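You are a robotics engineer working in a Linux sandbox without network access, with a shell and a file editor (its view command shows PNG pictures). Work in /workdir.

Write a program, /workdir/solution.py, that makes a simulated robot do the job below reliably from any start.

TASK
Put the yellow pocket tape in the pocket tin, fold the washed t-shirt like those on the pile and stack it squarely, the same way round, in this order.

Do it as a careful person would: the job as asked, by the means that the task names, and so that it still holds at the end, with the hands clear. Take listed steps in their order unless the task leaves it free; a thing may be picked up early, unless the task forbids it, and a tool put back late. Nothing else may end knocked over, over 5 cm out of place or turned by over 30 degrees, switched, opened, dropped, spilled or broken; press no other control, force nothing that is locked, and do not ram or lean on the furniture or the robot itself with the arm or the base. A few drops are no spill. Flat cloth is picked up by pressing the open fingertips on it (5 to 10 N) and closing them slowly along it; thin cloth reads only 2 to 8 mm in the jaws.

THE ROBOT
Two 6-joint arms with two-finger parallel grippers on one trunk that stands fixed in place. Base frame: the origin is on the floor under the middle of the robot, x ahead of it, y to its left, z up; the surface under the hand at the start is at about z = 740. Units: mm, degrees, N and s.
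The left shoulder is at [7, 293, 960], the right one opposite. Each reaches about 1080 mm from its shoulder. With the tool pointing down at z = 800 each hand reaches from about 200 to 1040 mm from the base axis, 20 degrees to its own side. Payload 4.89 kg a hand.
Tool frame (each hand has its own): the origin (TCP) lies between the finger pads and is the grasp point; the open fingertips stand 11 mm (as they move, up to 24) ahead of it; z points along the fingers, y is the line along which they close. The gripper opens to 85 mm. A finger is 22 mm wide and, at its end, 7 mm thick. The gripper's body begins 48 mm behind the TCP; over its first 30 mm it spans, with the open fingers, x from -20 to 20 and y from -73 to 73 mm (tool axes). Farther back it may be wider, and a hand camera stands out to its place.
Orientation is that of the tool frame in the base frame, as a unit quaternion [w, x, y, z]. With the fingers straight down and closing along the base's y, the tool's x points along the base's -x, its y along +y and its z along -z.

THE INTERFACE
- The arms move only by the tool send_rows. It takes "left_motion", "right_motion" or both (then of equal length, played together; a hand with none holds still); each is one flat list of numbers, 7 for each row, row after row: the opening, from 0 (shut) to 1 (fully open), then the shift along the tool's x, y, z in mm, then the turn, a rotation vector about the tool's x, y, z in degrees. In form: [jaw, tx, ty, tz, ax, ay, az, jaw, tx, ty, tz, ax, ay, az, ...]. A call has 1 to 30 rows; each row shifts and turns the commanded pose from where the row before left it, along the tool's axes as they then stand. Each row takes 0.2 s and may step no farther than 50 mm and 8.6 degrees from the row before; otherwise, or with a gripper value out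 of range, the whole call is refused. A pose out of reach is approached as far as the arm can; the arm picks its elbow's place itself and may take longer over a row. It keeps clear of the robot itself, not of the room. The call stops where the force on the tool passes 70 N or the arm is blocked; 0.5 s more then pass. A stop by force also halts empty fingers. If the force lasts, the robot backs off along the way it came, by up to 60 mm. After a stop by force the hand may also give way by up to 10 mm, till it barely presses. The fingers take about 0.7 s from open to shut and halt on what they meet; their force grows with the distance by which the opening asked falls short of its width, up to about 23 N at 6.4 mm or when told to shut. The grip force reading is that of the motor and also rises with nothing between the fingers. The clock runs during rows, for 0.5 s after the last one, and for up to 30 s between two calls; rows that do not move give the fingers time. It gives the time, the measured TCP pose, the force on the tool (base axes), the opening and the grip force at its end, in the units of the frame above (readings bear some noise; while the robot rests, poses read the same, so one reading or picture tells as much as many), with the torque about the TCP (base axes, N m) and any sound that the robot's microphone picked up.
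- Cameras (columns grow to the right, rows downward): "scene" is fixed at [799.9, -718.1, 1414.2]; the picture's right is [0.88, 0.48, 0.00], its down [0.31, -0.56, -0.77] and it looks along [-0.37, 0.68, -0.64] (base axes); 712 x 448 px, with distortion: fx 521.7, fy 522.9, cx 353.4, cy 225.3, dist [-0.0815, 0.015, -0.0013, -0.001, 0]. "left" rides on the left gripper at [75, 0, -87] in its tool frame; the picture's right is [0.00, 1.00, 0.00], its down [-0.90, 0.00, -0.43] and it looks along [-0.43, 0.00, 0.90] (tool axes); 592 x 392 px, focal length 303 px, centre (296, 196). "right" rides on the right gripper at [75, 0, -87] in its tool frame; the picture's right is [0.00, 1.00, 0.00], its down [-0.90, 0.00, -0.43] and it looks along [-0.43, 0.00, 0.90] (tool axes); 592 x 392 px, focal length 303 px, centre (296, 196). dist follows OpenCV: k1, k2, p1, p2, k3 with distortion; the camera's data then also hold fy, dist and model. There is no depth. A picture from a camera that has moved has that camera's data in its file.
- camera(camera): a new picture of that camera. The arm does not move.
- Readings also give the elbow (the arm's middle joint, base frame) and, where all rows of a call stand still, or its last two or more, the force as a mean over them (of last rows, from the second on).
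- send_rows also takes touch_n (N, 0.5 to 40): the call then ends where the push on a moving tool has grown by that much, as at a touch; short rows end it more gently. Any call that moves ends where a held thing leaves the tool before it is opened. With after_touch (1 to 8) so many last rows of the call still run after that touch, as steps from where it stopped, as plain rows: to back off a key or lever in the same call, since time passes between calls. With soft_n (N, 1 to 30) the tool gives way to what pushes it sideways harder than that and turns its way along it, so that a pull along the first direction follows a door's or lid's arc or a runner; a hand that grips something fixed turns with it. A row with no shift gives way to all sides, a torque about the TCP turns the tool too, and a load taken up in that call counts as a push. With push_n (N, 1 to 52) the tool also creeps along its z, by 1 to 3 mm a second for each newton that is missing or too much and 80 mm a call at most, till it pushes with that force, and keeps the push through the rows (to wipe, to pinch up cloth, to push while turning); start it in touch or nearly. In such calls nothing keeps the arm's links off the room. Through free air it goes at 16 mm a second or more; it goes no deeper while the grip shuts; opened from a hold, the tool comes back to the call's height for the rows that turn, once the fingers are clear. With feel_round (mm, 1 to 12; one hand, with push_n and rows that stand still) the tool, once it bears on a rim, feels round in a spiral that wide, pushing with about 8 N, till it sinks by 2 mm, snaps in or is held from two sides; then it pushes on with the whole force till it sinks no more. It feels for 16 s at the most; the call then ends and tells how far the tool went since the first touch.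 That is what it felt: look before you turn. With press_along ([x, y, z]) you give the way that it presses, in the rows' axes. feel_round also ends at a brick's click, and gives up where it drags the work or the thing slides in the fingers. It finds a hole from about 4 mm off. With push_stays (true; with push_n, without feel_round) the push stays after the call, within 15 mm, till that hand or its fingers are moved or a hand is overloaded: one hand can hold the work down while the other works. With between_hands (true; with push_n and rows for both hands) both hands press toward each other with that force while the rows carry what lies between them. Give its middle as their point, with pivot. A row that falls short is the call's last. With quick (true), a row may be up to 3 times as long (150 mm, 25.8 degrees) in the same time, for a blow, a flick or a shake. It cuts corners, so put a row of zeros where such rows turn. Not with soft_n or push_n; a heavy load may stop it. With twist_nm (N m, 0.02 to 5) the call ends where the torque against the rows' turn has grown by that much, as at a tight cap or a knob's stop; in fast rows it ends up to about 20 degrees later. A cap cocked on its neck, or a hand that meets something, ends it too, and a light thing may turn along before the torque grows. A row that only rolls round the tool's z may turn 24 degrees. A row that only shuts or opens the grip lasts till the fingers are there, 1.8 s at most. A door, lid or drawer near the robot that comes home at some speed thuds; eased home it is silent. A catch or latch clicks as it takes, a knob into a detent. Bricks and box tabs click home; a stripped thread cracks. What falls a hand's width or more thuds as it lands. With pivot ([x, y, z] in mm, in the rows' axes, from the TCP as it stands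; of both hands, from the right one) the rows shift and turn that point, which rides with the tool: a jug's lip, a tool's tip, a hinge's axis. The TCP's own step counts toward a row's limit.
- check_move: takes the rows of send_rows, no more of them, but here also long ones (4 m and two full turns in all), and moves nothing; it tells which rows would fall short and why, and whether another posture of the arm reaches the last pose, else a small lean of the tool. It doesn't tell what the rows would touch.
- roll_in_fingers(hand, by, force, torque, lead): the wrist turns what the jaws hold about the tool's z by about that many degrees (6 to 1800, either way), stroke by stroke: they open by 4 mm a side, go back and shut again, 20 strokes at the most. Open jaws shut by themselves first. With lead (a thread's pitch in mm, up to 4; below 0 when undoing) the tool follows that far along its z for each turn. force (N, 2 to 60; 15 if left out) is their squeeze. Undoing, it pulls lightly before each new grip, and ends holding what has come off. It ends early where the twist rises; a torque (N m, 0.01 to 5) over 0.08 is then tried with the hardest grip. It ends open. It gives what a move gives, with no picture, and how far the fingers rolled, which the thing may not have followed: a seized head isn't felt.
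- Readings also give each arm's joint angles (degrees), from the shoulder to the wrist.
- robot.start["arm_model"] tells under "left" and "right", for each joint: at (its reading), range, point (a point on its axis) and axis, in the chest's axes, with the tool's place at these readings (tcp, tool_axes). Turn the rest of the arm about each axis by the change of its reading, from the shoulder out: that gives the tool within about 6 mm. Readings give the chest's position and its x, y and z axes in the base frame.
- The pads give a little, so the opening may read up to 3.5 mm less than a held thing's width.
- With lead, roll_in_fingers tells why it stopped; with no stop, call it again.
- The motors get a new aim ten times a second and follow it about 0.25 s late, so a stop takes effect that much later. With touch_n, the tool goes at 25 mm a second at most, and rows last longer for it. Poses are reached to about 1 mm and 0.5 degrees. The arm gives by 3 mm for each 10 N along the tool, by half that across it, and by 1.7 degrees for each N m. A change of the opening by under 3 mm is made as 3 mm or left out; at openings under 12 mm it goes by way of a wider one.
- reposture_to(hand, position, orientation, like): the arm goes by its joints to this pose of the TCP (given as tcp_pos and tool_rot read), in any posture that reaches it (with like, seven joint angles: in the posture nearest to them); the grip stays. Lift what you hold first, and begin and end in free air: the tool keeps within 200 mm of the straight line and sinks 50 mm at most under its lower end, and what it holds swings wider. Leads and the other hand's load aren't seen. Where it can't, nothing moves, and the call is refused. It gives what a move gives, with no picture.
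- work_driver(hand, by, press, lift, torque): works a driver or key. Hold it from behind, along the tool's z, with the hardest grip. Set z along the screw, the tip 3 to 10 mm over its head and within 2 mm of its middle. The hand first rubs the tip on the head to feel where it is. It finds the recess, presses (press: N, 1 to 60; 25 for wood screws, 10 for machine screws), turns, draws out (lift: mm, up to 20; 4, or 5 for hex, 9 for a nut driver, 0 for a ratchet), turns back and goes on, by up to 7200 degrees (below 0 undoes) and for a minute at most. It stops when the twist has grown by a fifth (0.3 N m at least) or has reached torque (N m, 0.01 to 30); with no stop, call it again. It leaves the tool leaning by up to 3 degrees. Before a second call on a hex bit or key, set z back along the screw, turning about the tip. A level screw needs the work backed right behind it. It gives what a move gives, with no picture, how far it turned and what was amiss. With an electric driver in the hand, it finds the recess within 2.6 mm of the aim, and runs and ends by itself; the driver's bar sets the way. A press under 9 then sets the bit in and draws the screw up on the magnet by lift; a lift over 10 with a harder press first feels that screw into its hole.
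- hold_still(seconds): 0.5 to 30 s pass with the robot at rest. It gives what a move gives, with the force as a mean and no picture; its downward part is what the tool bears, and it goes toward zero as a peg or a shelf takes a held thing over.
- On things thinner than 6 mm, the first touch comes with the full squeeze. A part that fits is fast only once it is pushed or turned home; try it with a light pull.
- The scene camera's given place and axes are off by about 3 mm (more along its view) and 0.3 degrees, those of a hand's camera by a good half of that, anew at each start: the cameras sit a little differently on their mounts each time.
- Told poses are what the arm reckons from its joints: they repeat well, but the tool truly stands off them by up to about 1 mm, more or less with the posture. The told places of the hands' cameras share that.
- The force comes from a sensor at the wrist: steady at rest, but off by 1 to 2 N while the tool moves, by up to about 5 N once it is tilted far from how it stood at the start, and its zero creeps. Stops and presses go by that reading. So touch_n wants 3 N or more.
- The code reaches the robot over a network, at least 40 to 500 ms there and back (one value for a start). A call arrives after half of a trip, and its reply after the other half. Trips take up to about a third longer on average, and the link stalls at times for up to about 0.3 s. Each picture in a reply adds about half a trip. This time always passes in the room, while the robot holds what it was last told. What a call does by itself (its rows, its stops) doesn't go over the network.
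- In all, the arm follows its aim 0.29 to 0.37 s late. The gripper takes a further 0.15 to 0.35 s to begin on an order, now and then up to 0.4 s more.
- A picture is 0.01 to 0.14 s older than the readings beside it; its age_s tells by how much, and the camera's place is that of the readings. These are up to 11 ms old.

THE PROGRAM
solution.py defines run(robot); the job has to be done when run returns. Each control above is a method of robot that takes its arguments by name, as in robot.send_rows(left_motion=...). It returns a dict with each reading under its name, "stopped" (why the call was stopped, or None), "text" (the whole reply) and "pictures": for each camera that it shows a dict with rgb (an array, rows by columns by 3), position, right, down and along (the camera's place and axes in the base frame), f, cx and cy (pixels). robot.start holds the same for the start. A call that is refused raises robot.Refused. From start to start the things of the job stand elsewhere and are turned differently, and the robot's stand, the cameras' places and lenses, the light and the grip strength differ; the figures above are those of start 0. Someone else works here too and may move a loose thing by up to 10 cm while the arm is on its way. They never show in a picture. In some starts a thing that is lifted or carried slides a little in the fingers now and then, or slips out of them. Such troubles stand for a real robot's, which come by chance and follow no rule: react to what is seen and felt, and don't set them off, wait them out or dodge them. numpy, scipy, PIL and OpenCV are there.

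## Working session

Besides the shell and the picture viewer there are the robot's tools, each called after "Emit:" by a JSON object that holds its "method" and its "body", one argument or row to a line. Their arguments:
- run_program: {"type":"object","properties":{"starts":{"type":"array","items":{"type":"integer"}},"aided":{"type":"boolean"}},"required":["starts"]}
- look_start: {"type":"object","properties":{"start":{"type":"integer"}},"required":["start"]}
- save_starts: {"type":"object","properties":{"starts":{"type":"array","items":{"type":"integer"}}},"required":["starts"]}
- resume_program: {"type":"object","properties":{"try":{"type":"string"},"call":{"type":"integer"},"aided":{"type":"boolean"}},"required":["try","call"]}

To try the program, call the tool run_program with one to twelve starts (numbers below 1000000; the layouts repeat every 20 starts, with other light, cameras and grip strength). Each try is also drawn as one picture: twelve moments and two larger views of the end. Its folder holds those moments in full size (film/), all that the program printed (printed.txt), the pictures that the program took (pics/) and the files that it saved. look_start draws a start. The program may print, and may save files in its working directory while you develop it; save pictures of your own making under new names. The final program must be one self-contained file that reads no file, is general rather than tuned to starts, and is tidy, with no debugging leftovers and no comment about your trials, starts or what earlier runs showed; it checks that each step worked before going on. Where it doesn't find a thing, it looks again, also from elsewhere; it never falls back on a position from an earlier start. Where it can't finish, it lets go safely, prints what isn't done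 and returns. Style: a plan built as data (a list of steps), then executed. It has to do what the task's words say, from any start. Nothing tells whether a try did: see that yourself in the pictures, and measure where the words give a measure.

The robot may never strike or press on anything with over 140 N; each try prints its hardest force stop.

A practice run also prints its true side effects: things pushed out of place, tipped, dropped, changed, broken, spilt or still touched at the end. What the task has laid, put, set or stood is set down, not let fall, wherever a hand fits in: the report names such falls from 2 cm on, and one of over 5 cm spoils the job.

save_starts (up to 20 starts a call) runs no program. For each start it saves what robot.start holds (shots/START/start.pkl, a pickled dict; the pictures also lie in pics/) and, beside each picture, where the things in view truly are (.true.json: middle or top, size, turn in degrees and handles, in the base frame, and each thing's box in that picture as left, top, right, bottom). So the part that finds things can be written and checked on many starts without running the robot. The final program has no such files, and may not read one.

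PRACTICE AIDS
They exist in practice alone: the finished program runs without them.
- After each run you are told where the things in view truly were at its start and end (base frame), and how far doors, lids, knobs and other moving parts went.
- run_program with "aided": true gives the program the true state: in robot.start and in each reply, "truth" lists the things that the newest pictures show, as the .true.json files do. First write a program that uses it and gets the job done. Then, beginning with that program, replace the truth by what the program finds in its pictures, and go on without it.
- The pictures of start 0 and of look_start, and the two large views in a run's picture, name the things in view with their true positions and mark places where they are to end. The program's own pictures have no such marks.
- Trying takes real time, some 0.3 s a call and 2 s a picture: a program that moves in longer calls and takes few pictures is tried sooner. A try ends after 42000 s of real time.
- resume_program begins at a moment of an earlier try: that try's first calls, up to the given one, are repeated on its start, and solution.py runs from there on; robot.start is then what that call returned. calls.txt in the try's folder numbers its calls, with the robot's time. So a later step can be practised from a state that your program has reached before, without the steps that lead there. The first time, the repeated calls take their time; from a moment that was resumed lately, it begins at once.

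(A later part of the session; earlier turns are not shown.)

View /workdir/dev/a.png

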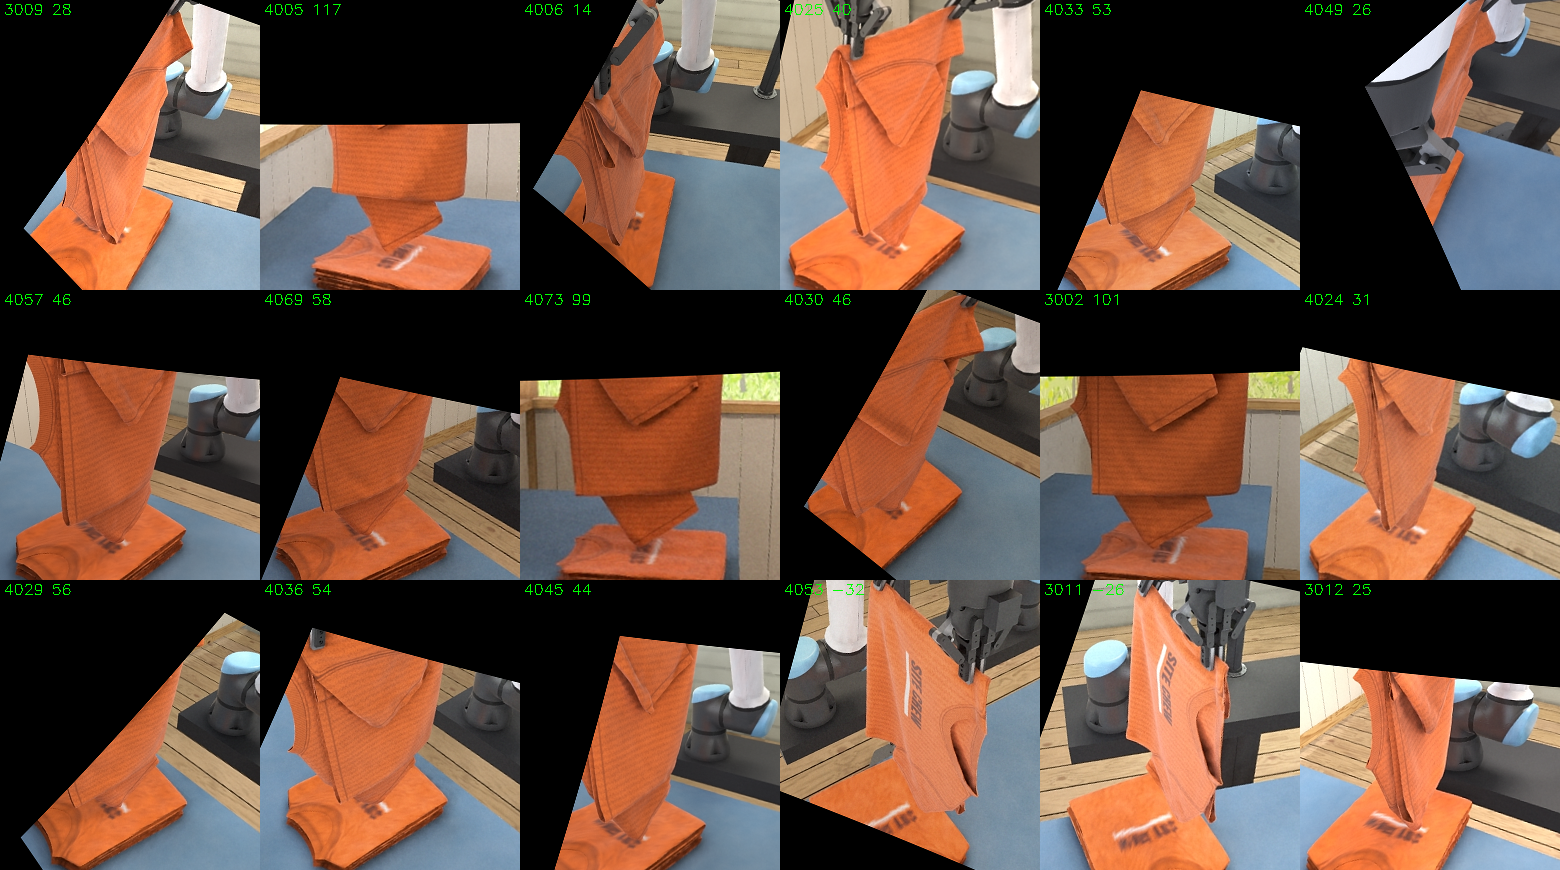

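```bash
cd /workdir/dev; ls; cat build.sh; wc -l src/*; cat src/a_head.py src/b_vision.py
```

```text
a.png
b.png
bound.pkl
bound2.pkl
bound3.pkl
build.sh
e1.py
e2.py
e3.py
e4.py
e5.py
e6.py
e7.py
fit0.pkl
fit1.pkl
gen.py
gen2.py
geo.py
kin.py
layouts.py
lib.py
log.py
m_left.png
m_right.png
m_scene.png
meas.py
mk.sh
mock.py
mock6.py
mont.py
o0.txt
o1.txt
opt.py
optC.py
ortho.py
p0.pkl
p1.pkl
pk.py
pk2.py
pk3.py
pk4.py
plan.py
q0.pkl
q1.pkl
show.py
src
src_018
src_020
src_J
st013.py
t.py
t10.py
t11.py
t12.py
t13.py
t14.py
t15.py
t16.py
t17.py
t18.py
t19.py
t2.py
t20.py
t21.py
t22.py
t23.py
t24.py
t25.py
t26.py
t3.py
t4.py
t5.py
t6.py
t7.py
t8.py
t9.py
test_plan.py
test_planC.py
test_vis.py
tv.py
var.py
views.py
x1.py
x2.py
x3.py
x4.py
x5.py
x6.py
x7.py
x8.py
x9.py
#!/bin/bash
cd /workdir/dev; cat src/[a-z]_*.py "$@" > /workdir/solution.py
   96 src/a_head.py
  172 src/b_vision.py
  123 src/c_arm.py
  188 src/d_plan.py
  148 src/e_hands.py
  234 src/f_job.py
  961 total
"""Put the pocket tape in the tin, then fold the t-shirt and stack it on the pile.

The shirt lies face up, so every fold goes under: both hands pinch the fold line,
lift until the cloth hangs and lay it down again.  The first hold folds it across,
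on the table; the second makes both side folds, straight onto the pile.  That takes
both hands, so a pile beyond the left hand's reach is slid nearer and later back.

Units are mm and degrees in the base frame.  A thing's pose is (x, y, heading); a
hand's pose is (x, y, z of the shut fingertips, yaw, lean toward x, lean toward y).
"""
import functools
import itertools
from collections import namedtuple

import cv2
import numpy as np
from scipy.optimize import least_squares
from scipy.spatial import ConvexHull
from scipy.spatial.transform import Rotation

BOTH = LEFT, RIGHT = 0, 1
NAMES = ('left', 'right')
TABLE = 740.0                       # height of the work top
CRUISE = TABLE + 150                # fingertips clear everything on it
STROKE = 85.0                       # of the jaws
TIP = 24.0                          # shut fingertips ahead of the TCP
UP = np.array([0.0, 0.0, 1.0])


class Trouble(Exception):
    """A step did not work out."""


# ---------------------------------------------------------------- plane geometry

def unit(angle):
    angle = np.radians(angle)
    return np.stack([np.cos(angle), np.sin(angle)], -1)


def wrap(angle, period=360):
    return (angle + period / 2) % period - period / 2


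def placed(pose, points):
    """Points (along, to the left) of a thing's own frame, in the base frame."""
    pose, points = np.asarray(pose, float)[..., None, :], np.asarray(points, float)
    return (pose[..., :2] + points[..., :1] * unit(pose[..., 2])
            + points[..., 1:2] * unit(pose[..., 2] + 90))


def shifted(pose, along, left):
    return np.r_[placed(pose, [(along, left)])[0], pose[2]]


def above(poses, height):
    return poses + height * np.eye(6)[2]


def relative(pose, point):
    offset = np.asarray(point)[:2] - pose[:2]
    return np.array([offset @ unit(pose[2]), offset @ unit(pose[2] + 90)])


def mirrored(half):
    """A clockwise outline from its left half."""
    return np.array(half + [(s, -t) for s, t in half[::-1] if t], float)


def rectangle(back, front, right, left):
    return np.array([(back, left), (front, left), (front, right), (back, right)], float)


def separation(first, second):
    """Room between clockwise convex polygons; negative where they overlap."""
    rooms = []
    for own, other in ((first, second), (second, first)):
        edges = np.roll(own, -1, -2) - own
        normals = edges[..., ::-1] * [-1, 1] / np.linalg.norm(edges, axis=-1, keepdims=True)
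        depth = other @ normals.swapaxes(-1, -2) - (own * normals).sum(-1)[..., None, :]
        rooms.append(depth.min(-2).max(-1))
    return np.maximum(*rooms)


def between(keys, at):
    """Rows of keys, interpolated at fractional row numbers."""
    keys = np.asarray(keys, float)
    index = np.minimum(np.asarray(at).astype(int), len(keys) - 2)
    part = (at - index).reshape((-1,) + (1,) * (keys.ndim - 1))
    return keys[index] * (1 - part) + keys[index + 1] * part


def finer(keys, parts):
    return between(keys, np.linspace(0, len(keys) - 1, parts * (len(keys) - 1) + 1))


# ---------------------------------------------------------------- seeing

Thing = namedtuple('Thing', 'name colour outline height headings slack')
Edges = namedtuple('Edges', 'near far left')
AHEAD = range(-45, 46, 3)
TAPE = Thing('tape', 'yellow', rectangle(-26, 26, -26, 26), 22, range(-40, 50, 10), 5)
TIN = Thing('tin', 'metal', rectangle(-65, 65, -50, 50), 28, range(-90, 90, 6), 5)
SHIRT = Thing('shirt', 'cloth', mirrored([(0, 249), (412, 249), (395, 296), (530, 381), (645, 215),
                                          (670, 143), (700, 78), (681, 0)]), 2, AHEAD, 6)
BODY_HALF = 249                     # from the shirt's middle to its side seam
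CREASE = 338                        # from its hem to the cross fold
FOLDED = Thing('half-folded shirt', 'cloth', mirrored([(CREASE - 2, 249), (408, 249), (408, 290), (585, 302),
                                                       (636, 225), (666, 143), (697, 78), (680, 0)]), 6, AHEAD, 14)
LAYER = 20                          # thickness of a folded shirt
PILE = Thing('pile', 'cloth', mirrored([(-180, 137), (144, 141), (160, 84), (177, 71), (163, 0)]),
             3 * LAYER - 8, AHEAD, 12)
STACK = Thing('stack', 'cloth', mirrored([(-182, 143), (147, 143), (165, 88), (182, 74), (167, 0)]),
              3 * LAYER + 8, AHEAD, 22)
PILE_TOP = TABLE + 3 * LAYER
PILE_HALF = np.array([186.0, 143.0])

TOP_COLOUR = np.array([0.4, 0.5, 0.58])
CELL = 5.0                          # the map of the work top
MAP_ORIGIN = np.array([100.0, -1350.0])
MAP = MAP_ORIGIN + CELL * np.stack(np.mgrid[:240, :440], -1)


def middle(thing, pose):
    return placed(pose, [(thing.outline.min(0) + thing.outline.max(0)) / 2])[0]


def filled(mask):
    out = np.zeros(mask.shape, np.uint8)
    for contour in cv2.findContours(np.uint8(mask), cv2.RETR_EXTERNAL, cv2.CHAIN_APPROX_SIMPLE)[0]:
        cv2.fillConvexPoly(out, cv2.convexHull(contour), 1)
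    return out > 0


def opened(mask, size):
    return cv2.morphologyEx(np.uint8(mask), cv2.MORPH_OPEN, np.ones((size, size), np.uint8)) > 0


def balanced(rgb):
    """A picture without its colour cast and exposure, going by the blue of the work top."""
    red, green, blue = cv2.split(rgb)
    top = (blue > 1.04 * red) & (green > 1.02 * red) & (blue > 0.25)
    return rgb * np.float32(TOP_COLOUR / np.median(rgb[top], 0)) if top.mean() > 0.02 else rgb


class View:
    """A hand camera's picture as maps per colour: 1 it is, -1 it is not, 0 hidden."""

    def __init__(self, picture):
        self.eye = np.array(picture['position'], float)
        self.axes = np.array([picture[k] for k in ('right', 'down', 'along')], float)
        self.focal = picture['f']
        self.centre = np.array([picture['cx'], picture['cy']]) - 0.5
        rgb = balanced(cv2.GaussianBlur(np.float32(picture['rgb']) / 255, (0, 0), 0.7))
        hue, saturation, value = cv2.split(cv2.cvtColor(rgb, cv2.COLOR_RGB2HSV))
        cloth = (hue < 33) & (saturation > 0.5) & (value > 0.27)
        top = (hue > 180) & (hue < 240) & (saturation > 0.15) & (value > 0.17)
        yellow = opened((hue > 35) & (hue < 70) & (saturation > 0.4) & (value > 0.3), 2)
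        labels = cv2.connectedComponents(np.uint8(opened(~cloth & ~top, 5)))[1]
        border = np.r_[labels[0], labels[-1], labels[:, 0], labels[:, -1]]
        hidden = np.isin(labels, border[border > 0])
        yellow, metal = filled(yellow), filled((labels > 0) & ~hidden)
        self.maps = {'cloth': np.float32(cloth) - top,
                     'top': np.float32(top),
                     'yellow': np.float32(yellow) - (~yellow & ~hidden),
                     'metal': np.float32(metal) - (~metal & ~hidden)}

    def sample(self, colour, points, z):
        z = np.broadcast_to(z, points.shape[:-1])[..., None]
        ray = (np.concatenate([points, z], -1) - self.eye) @ self.axes.T
        pixels = np.float32(self.centre + self.focal * ray[..., :2] / np.maximum(ray[..., 2:], 1))
        return cv2.remap(self.maps[colour], pixels[..., 0], pixels[..., 1], cv2.INTER_LINEAR)


def mosaic(views, colour, z):
    layers = np.array([view.sample(colour, MAP, z) for view in views])
    return np.float32(layers.sum(0) / np.maximum(np.abs(layers).sum(0), 1))


def rim_points(outline):
    """Points spaced along an outline, clear of its corners and of sleeves, and their outward normals."""
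    spacing = min(22, np.ptp(outline[:, 1]) / 14)
    points, normals = [], []
    for start, end in zip(outline, np.roll(outline, -1, 0)):
        length = np.linalg.norm(end - start)
        way = (end - start) / length
        for along in np.linspace(8, length - 8, max(2, int(length / spacing))):
            if abs(start[1] + along * way[1]) <= BODY_HALF:
                points.append(start + along * way)
                normals.append((-way[1], way[0]))
    return np.array(points), np.array(normals)


def edge_offsets(views, thing, pose, reach):
    """How far outside each rim point the pictures show the edge: nan hidden, inf missing."""
    points, normals = rim_points(thing.outline)
    points, normals = placed(pose, points), placed((0, 0, pose[2]), normals)
    steps = np.arange(-reach - 8, reach + 8.5)
    lines = points[:, None] + steps[:, None] * normals[:, None]
    total, weight, missing = np.zeros((3, len(points)))
    for view in views:
        facing = ((view.eye[:2] - points) * normals).sum(1) > 0
        z = TABLE + np.where(facing, min(8, thing.height / 4), thing.height)
        values = view.sample(thing.colour, lines, z[:, None])
        inner = values.cumsum(1)
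        near_best = inner > inner.max(1, keepdims=True) - 0.5
        edge = (near_best * (steps + 0.5)).sum(1) / near_best.sum(1)
        depth = edge[:, None] - steps
        inside, outside = ((values * band).sum(1) / np.maximum(band.sum(1), 1)
                           for band in (np.abs(depth - 6) < 3, np.abs(depth + 6) < 3))
        clear = (inside > 0.5) & (outside < -0.5)
        trust = clear * np.where(facing & (thing.height > 15), 0.1, 1)
        total, weight = total + trust * edge, weight + trust
        missing += np.abs(values.mean(1)) > 0.85
    return np.where(weight > 0, total / np.maximum(weight, 1e-9), np.where(missing, np.inf, np.nan))


def refine(views, thing, pose):
    """Fit the outline to the edges near it; None if they don't bear it out."""
    points, normals = rim_points(thing.outline)
    size = np.abs(points).max()
    turn = (points[:, 0] * normals[:, 1] - points[:, 1] * normals[:, 0]) / size
    effect = np.c_[normals, turn]
    for reach in (14, 10, 6, 6):
        offsets = edge_offsets(views, thing, pose, thing.slack + reach)
        seen = np.isfinite(offsets)
        if seen.mean() < 0.35 or np.linalg.svd(effect[seen], compute_uv=False)[-1] < 0.5:
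            return None
        change = least_squares(lambda c: effect[seen] @ c - offsets[seen], np.zeros(3),
                               loss='soft_l1', f_scale=thing.slack / 2).x
        pose = shifted(pose, *change[:2]) + [0, 0, np.degrees(change[2] / size)]
    return pose if (np.abs(offsets[~np.isnan(offsets)]) < thing.slack).mean() > 0.75 else None


def has_moved(views, thing, pose):
    """Whether many of the edges that these views should show are far from their place."""
    offsets = edge_offsets(views, thing, pose, 40)
    return (np.abs(offsets) > 25).sum() > max(3, (np.abs(offsets) <= 25).sum() / 2)


def locate(views, thing, near=None):
    """Search the map for the thing's outline, near a pose if one is given; None if it doesn't show."""
    plan = mosaic(views, thing.colour, TABLE + thing.height * 0.7)
    half = int(np.linalg.norm(thing.outline, axis=1).max() / CELL) + 6
    band = np.ones((7, 7), np.uint8)
    best = (-np.inf, None)
    for heading in np.add(thing.headings, 0 if near is None else near[2]):
        shape = np.zeros((2 * half + 1,) * 2, np.uint8)
        corners = half + placed((0, 0, heading), thing.outline)[:, ::-1] / CELL
        cv2.fillPoly(shape, [np.int32(np.round(corners))], 1)
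        stamp = 2 * np.float32(shape) - cv2.erode(shape, band) - cv2.dilate(shape, band)
        score = cv2.filter2D(plan, -1, stamp, borderType=cv2.BORDER_CONSTANT) / np.abs(stamp).sum()
        if near is not None:
            score -= np.linalg.norm(MAP + middle(thing, (0, 0, heading)) - middle(thing, near), axis=-1) > 200
        if score.max() > best[0]:
            best = score.max(), np.r_[MAP[np.unravel_index(score.argmax(), score.shape)], heading]
    return refine(views, thing, best[1])


def table_edges(views):
    """How far the work top shows toward the robot, away from it and to the left."""
    shown = opened(mosaic(views, 'top', TABLE) > 0.5, 5) | (mosaic(views, 'cloth', TABLE) > 0.9)
    labels = cv2.connectedComponents(np.uint8(opened(shown, 5)))[1]
    table = labels == np.bincount(labels[labels > 0], minlength=1).argmax()
    x, y = MAP[table.sum(1) * CELL > 250, 0, 0], MAP[0, table.sum(0) * CELL > 250, 1]
    return Edges(x.min(), x.max(), y.max()) if len(x) and len(y) else None
```

```bash
cd /workdir/dev; cat src/c_arm.py src/d_plan.py
```

```text
# ---------------------------------------------------------------- the arms

SHOULDERS = np.array([(60, 420, 960), (60, -420, 960)], float)
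UPPER_ARM, FOREARM, WRIST_ASIDE, WRIST_BACK, HAND = 425, 392, 134, 100, 242
LINK_RADII = np.array([85, 82, 47, 84, 50, 68, 38, 39, 39, 35, 22, 21.0])
SLAB = np.array([160, 555, 797])              # the arms' mounting: its front, sides and top
FINGERS_DOWN = Rotation.from_quat([0, 1, 0, 0])
CAMERA = np.array([75, 0, -87 - TIP])         # from the fingertips, tool axes
PARKED = np.array([(450, 330, 1000, 0, 0, 0), (450, -680, 1000, 0, 0, 0)], float)


def leaning(lean):
    return Rotation.from_rotvec(np.stack([lean[..., 1], -lean[..., 0], 0 * lean[..., 0]], -1), degrees=True)


def tool_frame(pose):
    """TCP and orientation of hand poses."""
    turn = leaning(pose[..., 4:]) * Rotation.from_rotvec(pose[..., 3:4] * UP, degrees=True) * FINGERS_DOWN
    return pose[..., :3] - turn.apply(TIP * UP), turn


def hand_pose(tcp, turn, near_yaw):
    along = turn.apply(UP)
    aside = np.linalg.norm(along[:2])
    lean = along[:2] * np.degrees(np.arctan2(aside, -along[2])) / max(aside, 1e-9)
    ahead = (leaning(lean).inv() * turn).apply([-1, 0, 0])
    yaw = near_yaw + wrap(np.degrees(np.arctan2(ahead[1], ahead[0])) - near_yaw)
    return np.r_[tcp + TIP * along, yaw, lean]


def drawn_back(poses, way):
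    """Hand poses moved back along their fingers."""
    along = leaning(poses.reshape(-1, 6)[:, 4:]).apply(-UP)
    return poses - way * np.c_[along, 0 * along].reshape(poses.shape)


def bearing(hand, point):
    offset = point[..., :2] - SHOULDERS[hand, :2]
    return np.degrees(np.arctan2(offset[..., 1], offset[..., 0]))


def posture(hand, poses):
    """The links as segments, the reach to spare and the last joint's angle for hand poses."""
    tcp, turn = tool_frame(poses)
    mirror = np.array([1, 1 if hand == RIGHT else -1, 1])
    tcp = (tcp - SHOULDERS[hand]) * mirror
    x, y, z = (turn.apply(axis) * mirror for axis in np.eye(3))
    wrist = tcp - HAND * z
    radius = np.hypot(wrist[:, 0], wrist[:, 1])
    swing = np.degrees(np.arctan2(wrist[:, 1], wrist[:, 0]) - np.arcsin(np.minimum(1, WRIST_ASIDE / radius)))
    out = np.c_[unit(swing), 0 * swing]
    side = np.cross(UP, out)
    last = np.cross(z, side)
    last /= np.linalg.norm(last, axis=1, keepdims=True)
    end = wrist - WRIST_BACK * last
    span = np.hypot((end * out).sum(1), end[:, 2])
    bend = np.clip((UPPER_ARM ** 2 + span ** 2 - FOREARM ** 2) / (2 * UPPER_ARM * span), -1, 1)
    rise = (np.arctan2(end[:, 2], (end * out).sum(1)) + np.arccos(bend))[:, None]
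    elbow = UPPER_ARM * (np.cos(rise) * out + np.sin(rise) * UP)
    knuckle = end - WRIST_ASIDE * side
    links = [(0 * out - 100 * UP, 0 * out + 20 * UP), (135 * side, 0.11 * elbow + 140 * side),
             (138 * side, elbow + 138 * side), (0.93 * elbow + 162 * side, elbow + 24 * side),
             (elbow - 7 * side, knuckle - 7 * side), (0.11 * elbow + 0.89 * knuckle, knuckle),
             (knuckle - 25 * side, end), (end - 22 * last, wrist), (wrist - 31 * z, tcp - 87 * z),
             (tcp - 55 * z - 47 * y, tcp - 55 * z + 47 * y), (tcp - 60 * z, tcp),
             (tcp - 100 * z - 41 * x, tcp - 100 * z + 74 * x)]
    twist = np.degrees(np.arctan2((np.cross(x, last) * z).sum(1), -(last * x).sum(1)))
    upright = swing - mirror[1] * poses[:, 3]
    spare = np.min([UPPER_ARM + FOREARM - span, span - 150, radius - 170], 0)
    return ((np.array(links) * mirror + SHOULDERS[hand]).transpose(2, 0, 1, 3), spare,
            upright + wrap(twist - upright))


def link_gap(first, second):
    """The least room between the outer links of one arm and the inner links of another."""
    dot = functools.partial(np.einsum, '...k,...k')
    one, two = np.diff(first, axis=2), np.diff(second, axis=2).swapaxes(1, 2)
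    offset = first[:, :, None, 0] - second[:, None, :, 0]
    both, on_one, on_two = dot(one, two), dot(one, offset), dot(two, offset)
    long_one, long_two = dot(one, one), dot(two, two)
    s = np.clip((both * on_two - on_one * long_two) / (long_one * long_two - both ** 2 + 1), 0, 1)
    t = np.clip((both * s + on_two) / long_two, 0, 1)
    s = np.clip((both * t - on_one) / long_one, 0, 1)
    offset += s[..., None] * one - t[..., None] * two
    radii = LINK_RADII[-first.shape[1]:, None] + LINK_RADII[:second.shape[1]]
    return (np.sqrt(dot(offset, offset)) - radii).min((1, 2))


def box_gap(links, pose, extent):
    """The least room between the outer links of an arm and a box that stands on the floor."""
    points = links[:, :, None, 0] + np.linspace(0, 1, 5)[:, None] * np.diff(links, axis=2)
    points[..., :2] = (points[..., :2] - pose[:2]) @ unit(pose[2] + np.array([0, 90])).T
    outside = np.linalg.norm(np.maximum(0, np.abs(points) - extent), axis=-1)
    return (outside.min(2) - LINK_RADII[-links.shape[1]:]).min(1)


def margins(path, far_edge, pile=None):
    """Room (mm) at poses of both hands: between the arms, then for each in reach, at the wrist's
    end, to the wall, to its own shoulder, to the slab and to the pile."""
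    arms = [posture(hand, path[:, hand]) for hand in BOTH]
    rooms = [link_gap(arms[LEFT][0], arms[RIGHT][0]) - 12]
    for links, spare, twist in arms:
        rooms += [spare, 3 * (172 - np.abs(twist)),
                  far_edge + 90 - (links[..., 0] + LINK_RADII[:, None]).max((1, 2)),
                  link_gap(links[:, 7:], links[:, :3]) - 12, box_gap(links[:, 9:], np.zeros(3), SLAB) + 5]
        if pile is not None:
            rooms.append(box_gap(links[:, 9:], pile, np.r_[PILE_HALF, PILE_TOP]) + 15)
    return np.stack(rooms, 1)


def view_pose(hand, target, height, yaw):
    """A reachable pose that shows the target clear of the fingers, from as near above as can be."""
    inward = -unit(bearing(hand, target))
    yaw = bearing(hand, target) + wrap(yaw - bearing(hand, target), 180)
    for back in range(0, 700, 20):
        lean = -inward * np.degrees(np.arctan2(back, height)) - 12 * unit(yaw)
        pose = np.r_[target[:2] + back * inward, TABLE + height, yaw, lean]
        pose[:3] -= tool_frame(pose)[1].apply(CAMERA)
        if posture(hand, pose[None])[1][0] > 20:
            return pose
    raise Trouble('there is no place to look from')


# ---------------------------------------------------------------- planning the folds

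# A fold gives stations for the line from the left hand's pinch to the right one's, first in the
# frame of what is picked up and then in that of where it is laid.  A station is the line's middle
# (along, to the left, height), its turn, its rise and the fingers' roll across it.  A move is the
# station that it ends at, its step per row, and the seconds that the cloth then hangs at rest.
# The jaws begin a pinch at `opening`; they read `thickness` at least if it caught every layer.
Fold = namedtuple('Fold', 'thing span floor lift lay moves opening thickness')
CROSS_FOLD = Fold(thing=SHIRT, span=430, floor=TABLE,
                  lift=[(CREASE, 0, 2, -90, 0, 0), (CREASE, 0, 400, -90, 0, 0)],
                  lay=[(755, 0, 372, -90, 0, 10), (395, 0, 35, -90, 0, 20), (353, 0, 13, -90, 0, 22)],
                  moves=[(1, 35, 0), (2, 35, 1.5), (4, 25, 0)], opening=0.5, thickness=1.5)
# The hands go out to the right and come back, which makes the right fold.  Where they turn, the
# crease's end is held lower and nearer the collar: slack, it kinks cleanly instead of rucking.
SIDE_FOLDS = Fold(thing=FOLDED, span=260, floor=PILE_TOP,
                  lift=[(498, 132, 4, 0, 0, 0), (498, 32, 503, 0, 0, 0)],
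                  lay=[(-19, 80, 503, 0, 0, 0), (-4, -145, 260, 0, 12, 0), (-4, -90, 222, 0, 12, 0),
                       (-19, 40, 34, 0, 0, 0), (-19, 109, 18, 0, 0, 0)],
                  moves=[(1, 40, 0), (2, 35, 1.5), (6, 47, 0)], opening=0.7, thickness=5.3)
LEG = 4                             # poses of a path from one station to the next
BRUSH = 15                          # by so much the cloth's edge may meet the tin or the pile
FOLDED_BODY = rectangle(CREASE, 660, -BODY_HALF, BODY_HALF)
FOLDED_AREA = mirrored([(CREASE - 5, 255), (405, 305), (590, 310), (660, 245), (705, 78)])


def stations(pose, table, floor):
    """A fold's stations in the base frame, for one pose or many."""
    table = np.array(table, float)
    rows = np.broadcast_to(table, np.shape(pose)[:-1] + table.shape).copy()
    rows[..., :2] = placed(pose, table)
    rows[..., 2] += floor
    rows[..., 3] += np.asarray(pose)[..., 2:]
    return rows


def fingertips(rows, span):
    half = np.concatenate([unit(rows[..., 3]) * span, rows[..., 4:5]], -1) / 2
    return np.stack([rows[..., :3] - half, rows[..., :3] + half], -2)


def lean_limit(z):
    return np.clip(28 + (z - TABLE) / 11, 28, 60)


def rough_room(rows, span, far_edge):
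    """Room over a set of stations: in reach with the hands leaning out, to the slab and to the wall."""
    tips = fingertips(rows, span)
    offset = tips - SHOULDERS
    distance = np.linalg.norm(offset[..., :2], axis=-1)
    z = tips[..., 2]
    in_line = np.abs((offset[..., :2] * unit(rows[..., 3:4])).sum(-1)) / distance
    rise = np.radians(np.where(z < TABLE + 8, 22 * in_line, lean_limit(z) - 4)) - np.arctan2(HAND + TIP, WRIST_BACK)
    hand = np.hypot(HAND + TIP, WRIST_BACK)
    out = np.sqrt((UPPER_ARM + FOREARM) ** 2 - (offset[..., 2] - hand * np.sin(rise)) ** 2) + hand * np.cos(rise)
    return np.min([np.hypot(out, WRIST_ASIDE) - distance, distance - 280, tips[..., 0] - SLAB[0] - 40,
                   far_edge + 62 - tips[..., 0]], (0, -1, -2))


def with_ends(path):
    """A fold's path with the poses before the pinch and after the release."""
    return np.r_[above(path[:1], 45), path, above(drawn_back(path[-1:], 35), 25)]


def plan_fold(fold, source, target, pile, far_edge):
    """Paths of both hands that make a fold, the one with the most room first."""
    rows = np.vstack([stations(source, fold.lift, TABLE), stations(target, fold.lay, fold.floor)])
    dense = finer(rows, LEG)
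    tips = fingertips(dense, fold.span)
    line = dense[:, 3, None, None]
    firm = np.where(rows[:, 2] < fold.floor + 60, 0.3, 0.04)[:, None, None, None] * [1, 1, 3]

    def paths(turns, flips):
        """Turns are pitch along the line, roll across it and skew, by station, variant and hand."""
        turns = turns.copy()
        turns[0, ..., 1] = 0                # both fingertips must meet the cloth together
        turns = finer(turns, LEG)
        lean = turns[..., :1] * unit(line) + turns[..., 1:2] * unit(line + 90)
        return np.concatenate([np.broadcast_to(tips[:, None], turns.shape),
                               (line + flips + turns[..., 2])[..., None], lean], -1)

    def costs(variants, flips):
        turns = variants.reshape(-1, len(rows), 2, 3).swapaxes(0, 1)
        poses = paths(turns, flips)
        poses = with_ends(poses[::2])
        room = margins(poses.reshape(-1, 2, 6), far_edge, pile).reshape(*poses.shape[:2], -1)
        steep = np.linalg.norm(poses[..., 4:], axis=-1) - lean_limit(poses[..., 2])
        wanted = np.stack(np.broadcast_arrays(turns[0, ..., 0], rows[:, 5, None, None], 0), -1)
        terms = (np.maximum(0, 25 - room), 2 * np.maximum(0, steep), firm * (turns - wanted),
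                 0.3 * turns[:1, ..., 0], 0.05 * np.diff(turns, axis=0))
        return np.hstack([term.swapaxes(0, 1).reshape(turns.shape[1], -1) for term in terms])

    def slopes(turns, flips):
        return (costs(turns + 0.01 * np.eye(len(turns)), flips) - costs(turns, flips)).T / 0.01

    choices = []
    for hand in BOTH:
        twists = {flip: np.abs(dense[:, 3] + flip - bearing(hand, tips[:, hand])).max() for flip in (0, 180, -180)}
        choices.append([flip for flip in twists if twists[flip] <= max(150, min(twists.values()) + 20)])
    fits = []
    for flips, (pitch, roll) in itertools.product(itertools.product(*choices), [(0, 0), (-22, 0), (0, -30)]):
        start = np.zeros((len(rows), 2, 3))
        start[:2, :, 0] = pitch, -pitch
        start[2:, LEFT, 1] = roll
        fit = least_squares(lambda turns, flips: costs(turns, flips)[0], start.ravel(), slopes,
                            args=(flips,), x_scale=10, ftol=0.01, max_nfev=30)
        fits.append((fit.cost, paths(fit.x.reshape(-1, 1, 2, 3), flips)[:, 0]))
    return [path for _, path in sorted(fits, key=lambda fit: fit[0])]


def push_poses(pile, goal, lean):
    """The right hand's poses for a push through the pile's middle: ready, in touch, at the end, away."""
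    endwise = np.abs(relative(pile, goal)).argmax() == 0
    pile, depth = pile + (0, 0, 90 * endwise), PILE_HALF[0 if endwise else 1]
    along, left = relative(pile, goal)
    inward = np.sign(left) * unit(pile[2] + 90)
    contact = shifted(pile, np.clip(-0.85 * depth * along / abs(left), -60, 60), 0)[:2] - (depth + 11) * inward
    way = shifted(pile, 1.15 * along, left)[:2] - pile[:2]          # the pile lags a slanting push
    spots = contact + np.outer([0, 0, 1, 1], way) - np.outer([24, 0, 0, 24], inward)
    return [np.r_[spot, TABLE - 6, pile[2] - 90, lean * inward] for spot in spots]


def swept_by(pile, goal):
    """The area that the pile passes over."""
    length, width = PILE_HALF
    corners = placed([pile, goal], rectangle(-length, length + 15, -width, width)).reshape(-1, 2)
    return corners[ConvexHull(corners).vertices[::-1]]


def shirt_places(tin, edges):
    """Where the shirt might lie between its folds, and the room that each place roughly leaves."""
    grid = np.stack(np.meshgrid(np.arange(edges.near + 150, edges.far - 130, 12), np.arange(-500, 500, 16),
                                np.arange(-112, 49, 8)), -1).reshape(-1, 3)
    places = np.c_[placed(grid, [-FOLDED_BODY.mean(0)])[:, 0], grid[:, 2]]
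    x, y = placed(places, FOLDED_BODY).T
    rooms = np.min([separation(placed(places, FOLDED_AREA), tin) + BRUSH,
                    x.min(0) - edges.near + 20, edges.far + 20 - x.max(0), edges.left + 20 - y.max(0),
                    rough_room(stations(places, CROSS_FOLD.lay, TABLE), CROSS_FOLD.span, edges.far),
                    rough_room(stations(places, SIDE_FOLDS.lift, TABLE), SIDE_FOLDS.span, edges.far)], 0)
    return places[rooms > 5], rooms[rooms > 5]


def pile_spots(pile, tin, edges):
    """Where the pile might be slid, the room that this roughly leaves, and what speaks against it."""
    for left, skew in [(0, 0), *itertools.product(range(40, 860, 20), range(-16, 28, 4))]:
        spot = shifted(pile, -left * np.tan(np.radians(skew)), left)
        room = rough_room(stations(spot, SIDE_FOLDS.lay, PILE_TOP), SIDE_FOLDS.span, edges.far)
        if left:
            swept = swept_by(pile, spot)
            pushes = [(PARKED[LEFT], pose) for pose in push_poses(pile, spot, 0) + push_poses(spot, pile, 10)]
            room = min(room, swept[:, 0].min() - max(edges.near - 100, SLAB[0]), separation(swept, tin) - 40,
                       10 + margins(np.array(pushes), edges.far).min())
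        if room > 5:
            yield spot, min(room, 45), 0.015 * left + 0.03 * skew ** 2


def plan_layout(shirt, tin, pile, edges):
    """Paths for the cross fold, where it lays the shirt, and where the pile stands for the side folds."""
    tin = placed(tin, TIN.outline)
    places, rooms = shirt_places(tin, edges)
    areas = placed(places, FOLDED_AREA)
    spots, scores = [], []
    for spot, room, drawback in pile_spots(pile, tin, edges):
        clear = separation(areas, swept_by(pile, spot)) + BRUSH
        spots.append(spot)
        scores.append(np.where(clear > 5, np.minimum(room, np.minimum(rooms, clear)), -np.inf)
                      + 0.04 * (np.minimum(rooms, 70) + np.minimum(clear, 70)) - drawback)
    spots, scores = np.array(spots), np.array(scores)
    best_room, best = 3, None
    for _ in range(20):
        if best_room > 18 or not np.isfinite(scores).any():
            break
        i, j = np.unravel_index(scores.argmax(), scores.shape)
        cross = plan_fold(CROSS_FOLD, shirt, places[j], pile, edges.far)
        sides = plan_fold(SIDE_FOLDS, places[j], spots[i], spots[i], edges.far)
        rooms = margins(with_ends(sides[0]), edges.far, spots[i])
        at_place = min(margins(with_ends(cross[0]), edges.far, pile).min(), rooms[:LEG + 3].min())
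        at_spot = rooms[LEG + 3:].min()
        if min(at_place, at_spot) > best_room:
            best_room, best = min(at_place, at_spot), (cross, places[j], spots[i])
        if at_place < at_spot:
            scores[:, np.abs(areas - areas[j]).max((1, 2)) < 50] = -np.inf
        else:
            scores[np.abs(spots - spots[i]).max(1) < 25] = -np.inf
    if best is None:
        raise Trouble('there is no room within reach of both hands to fold the shirt')
    return best
```

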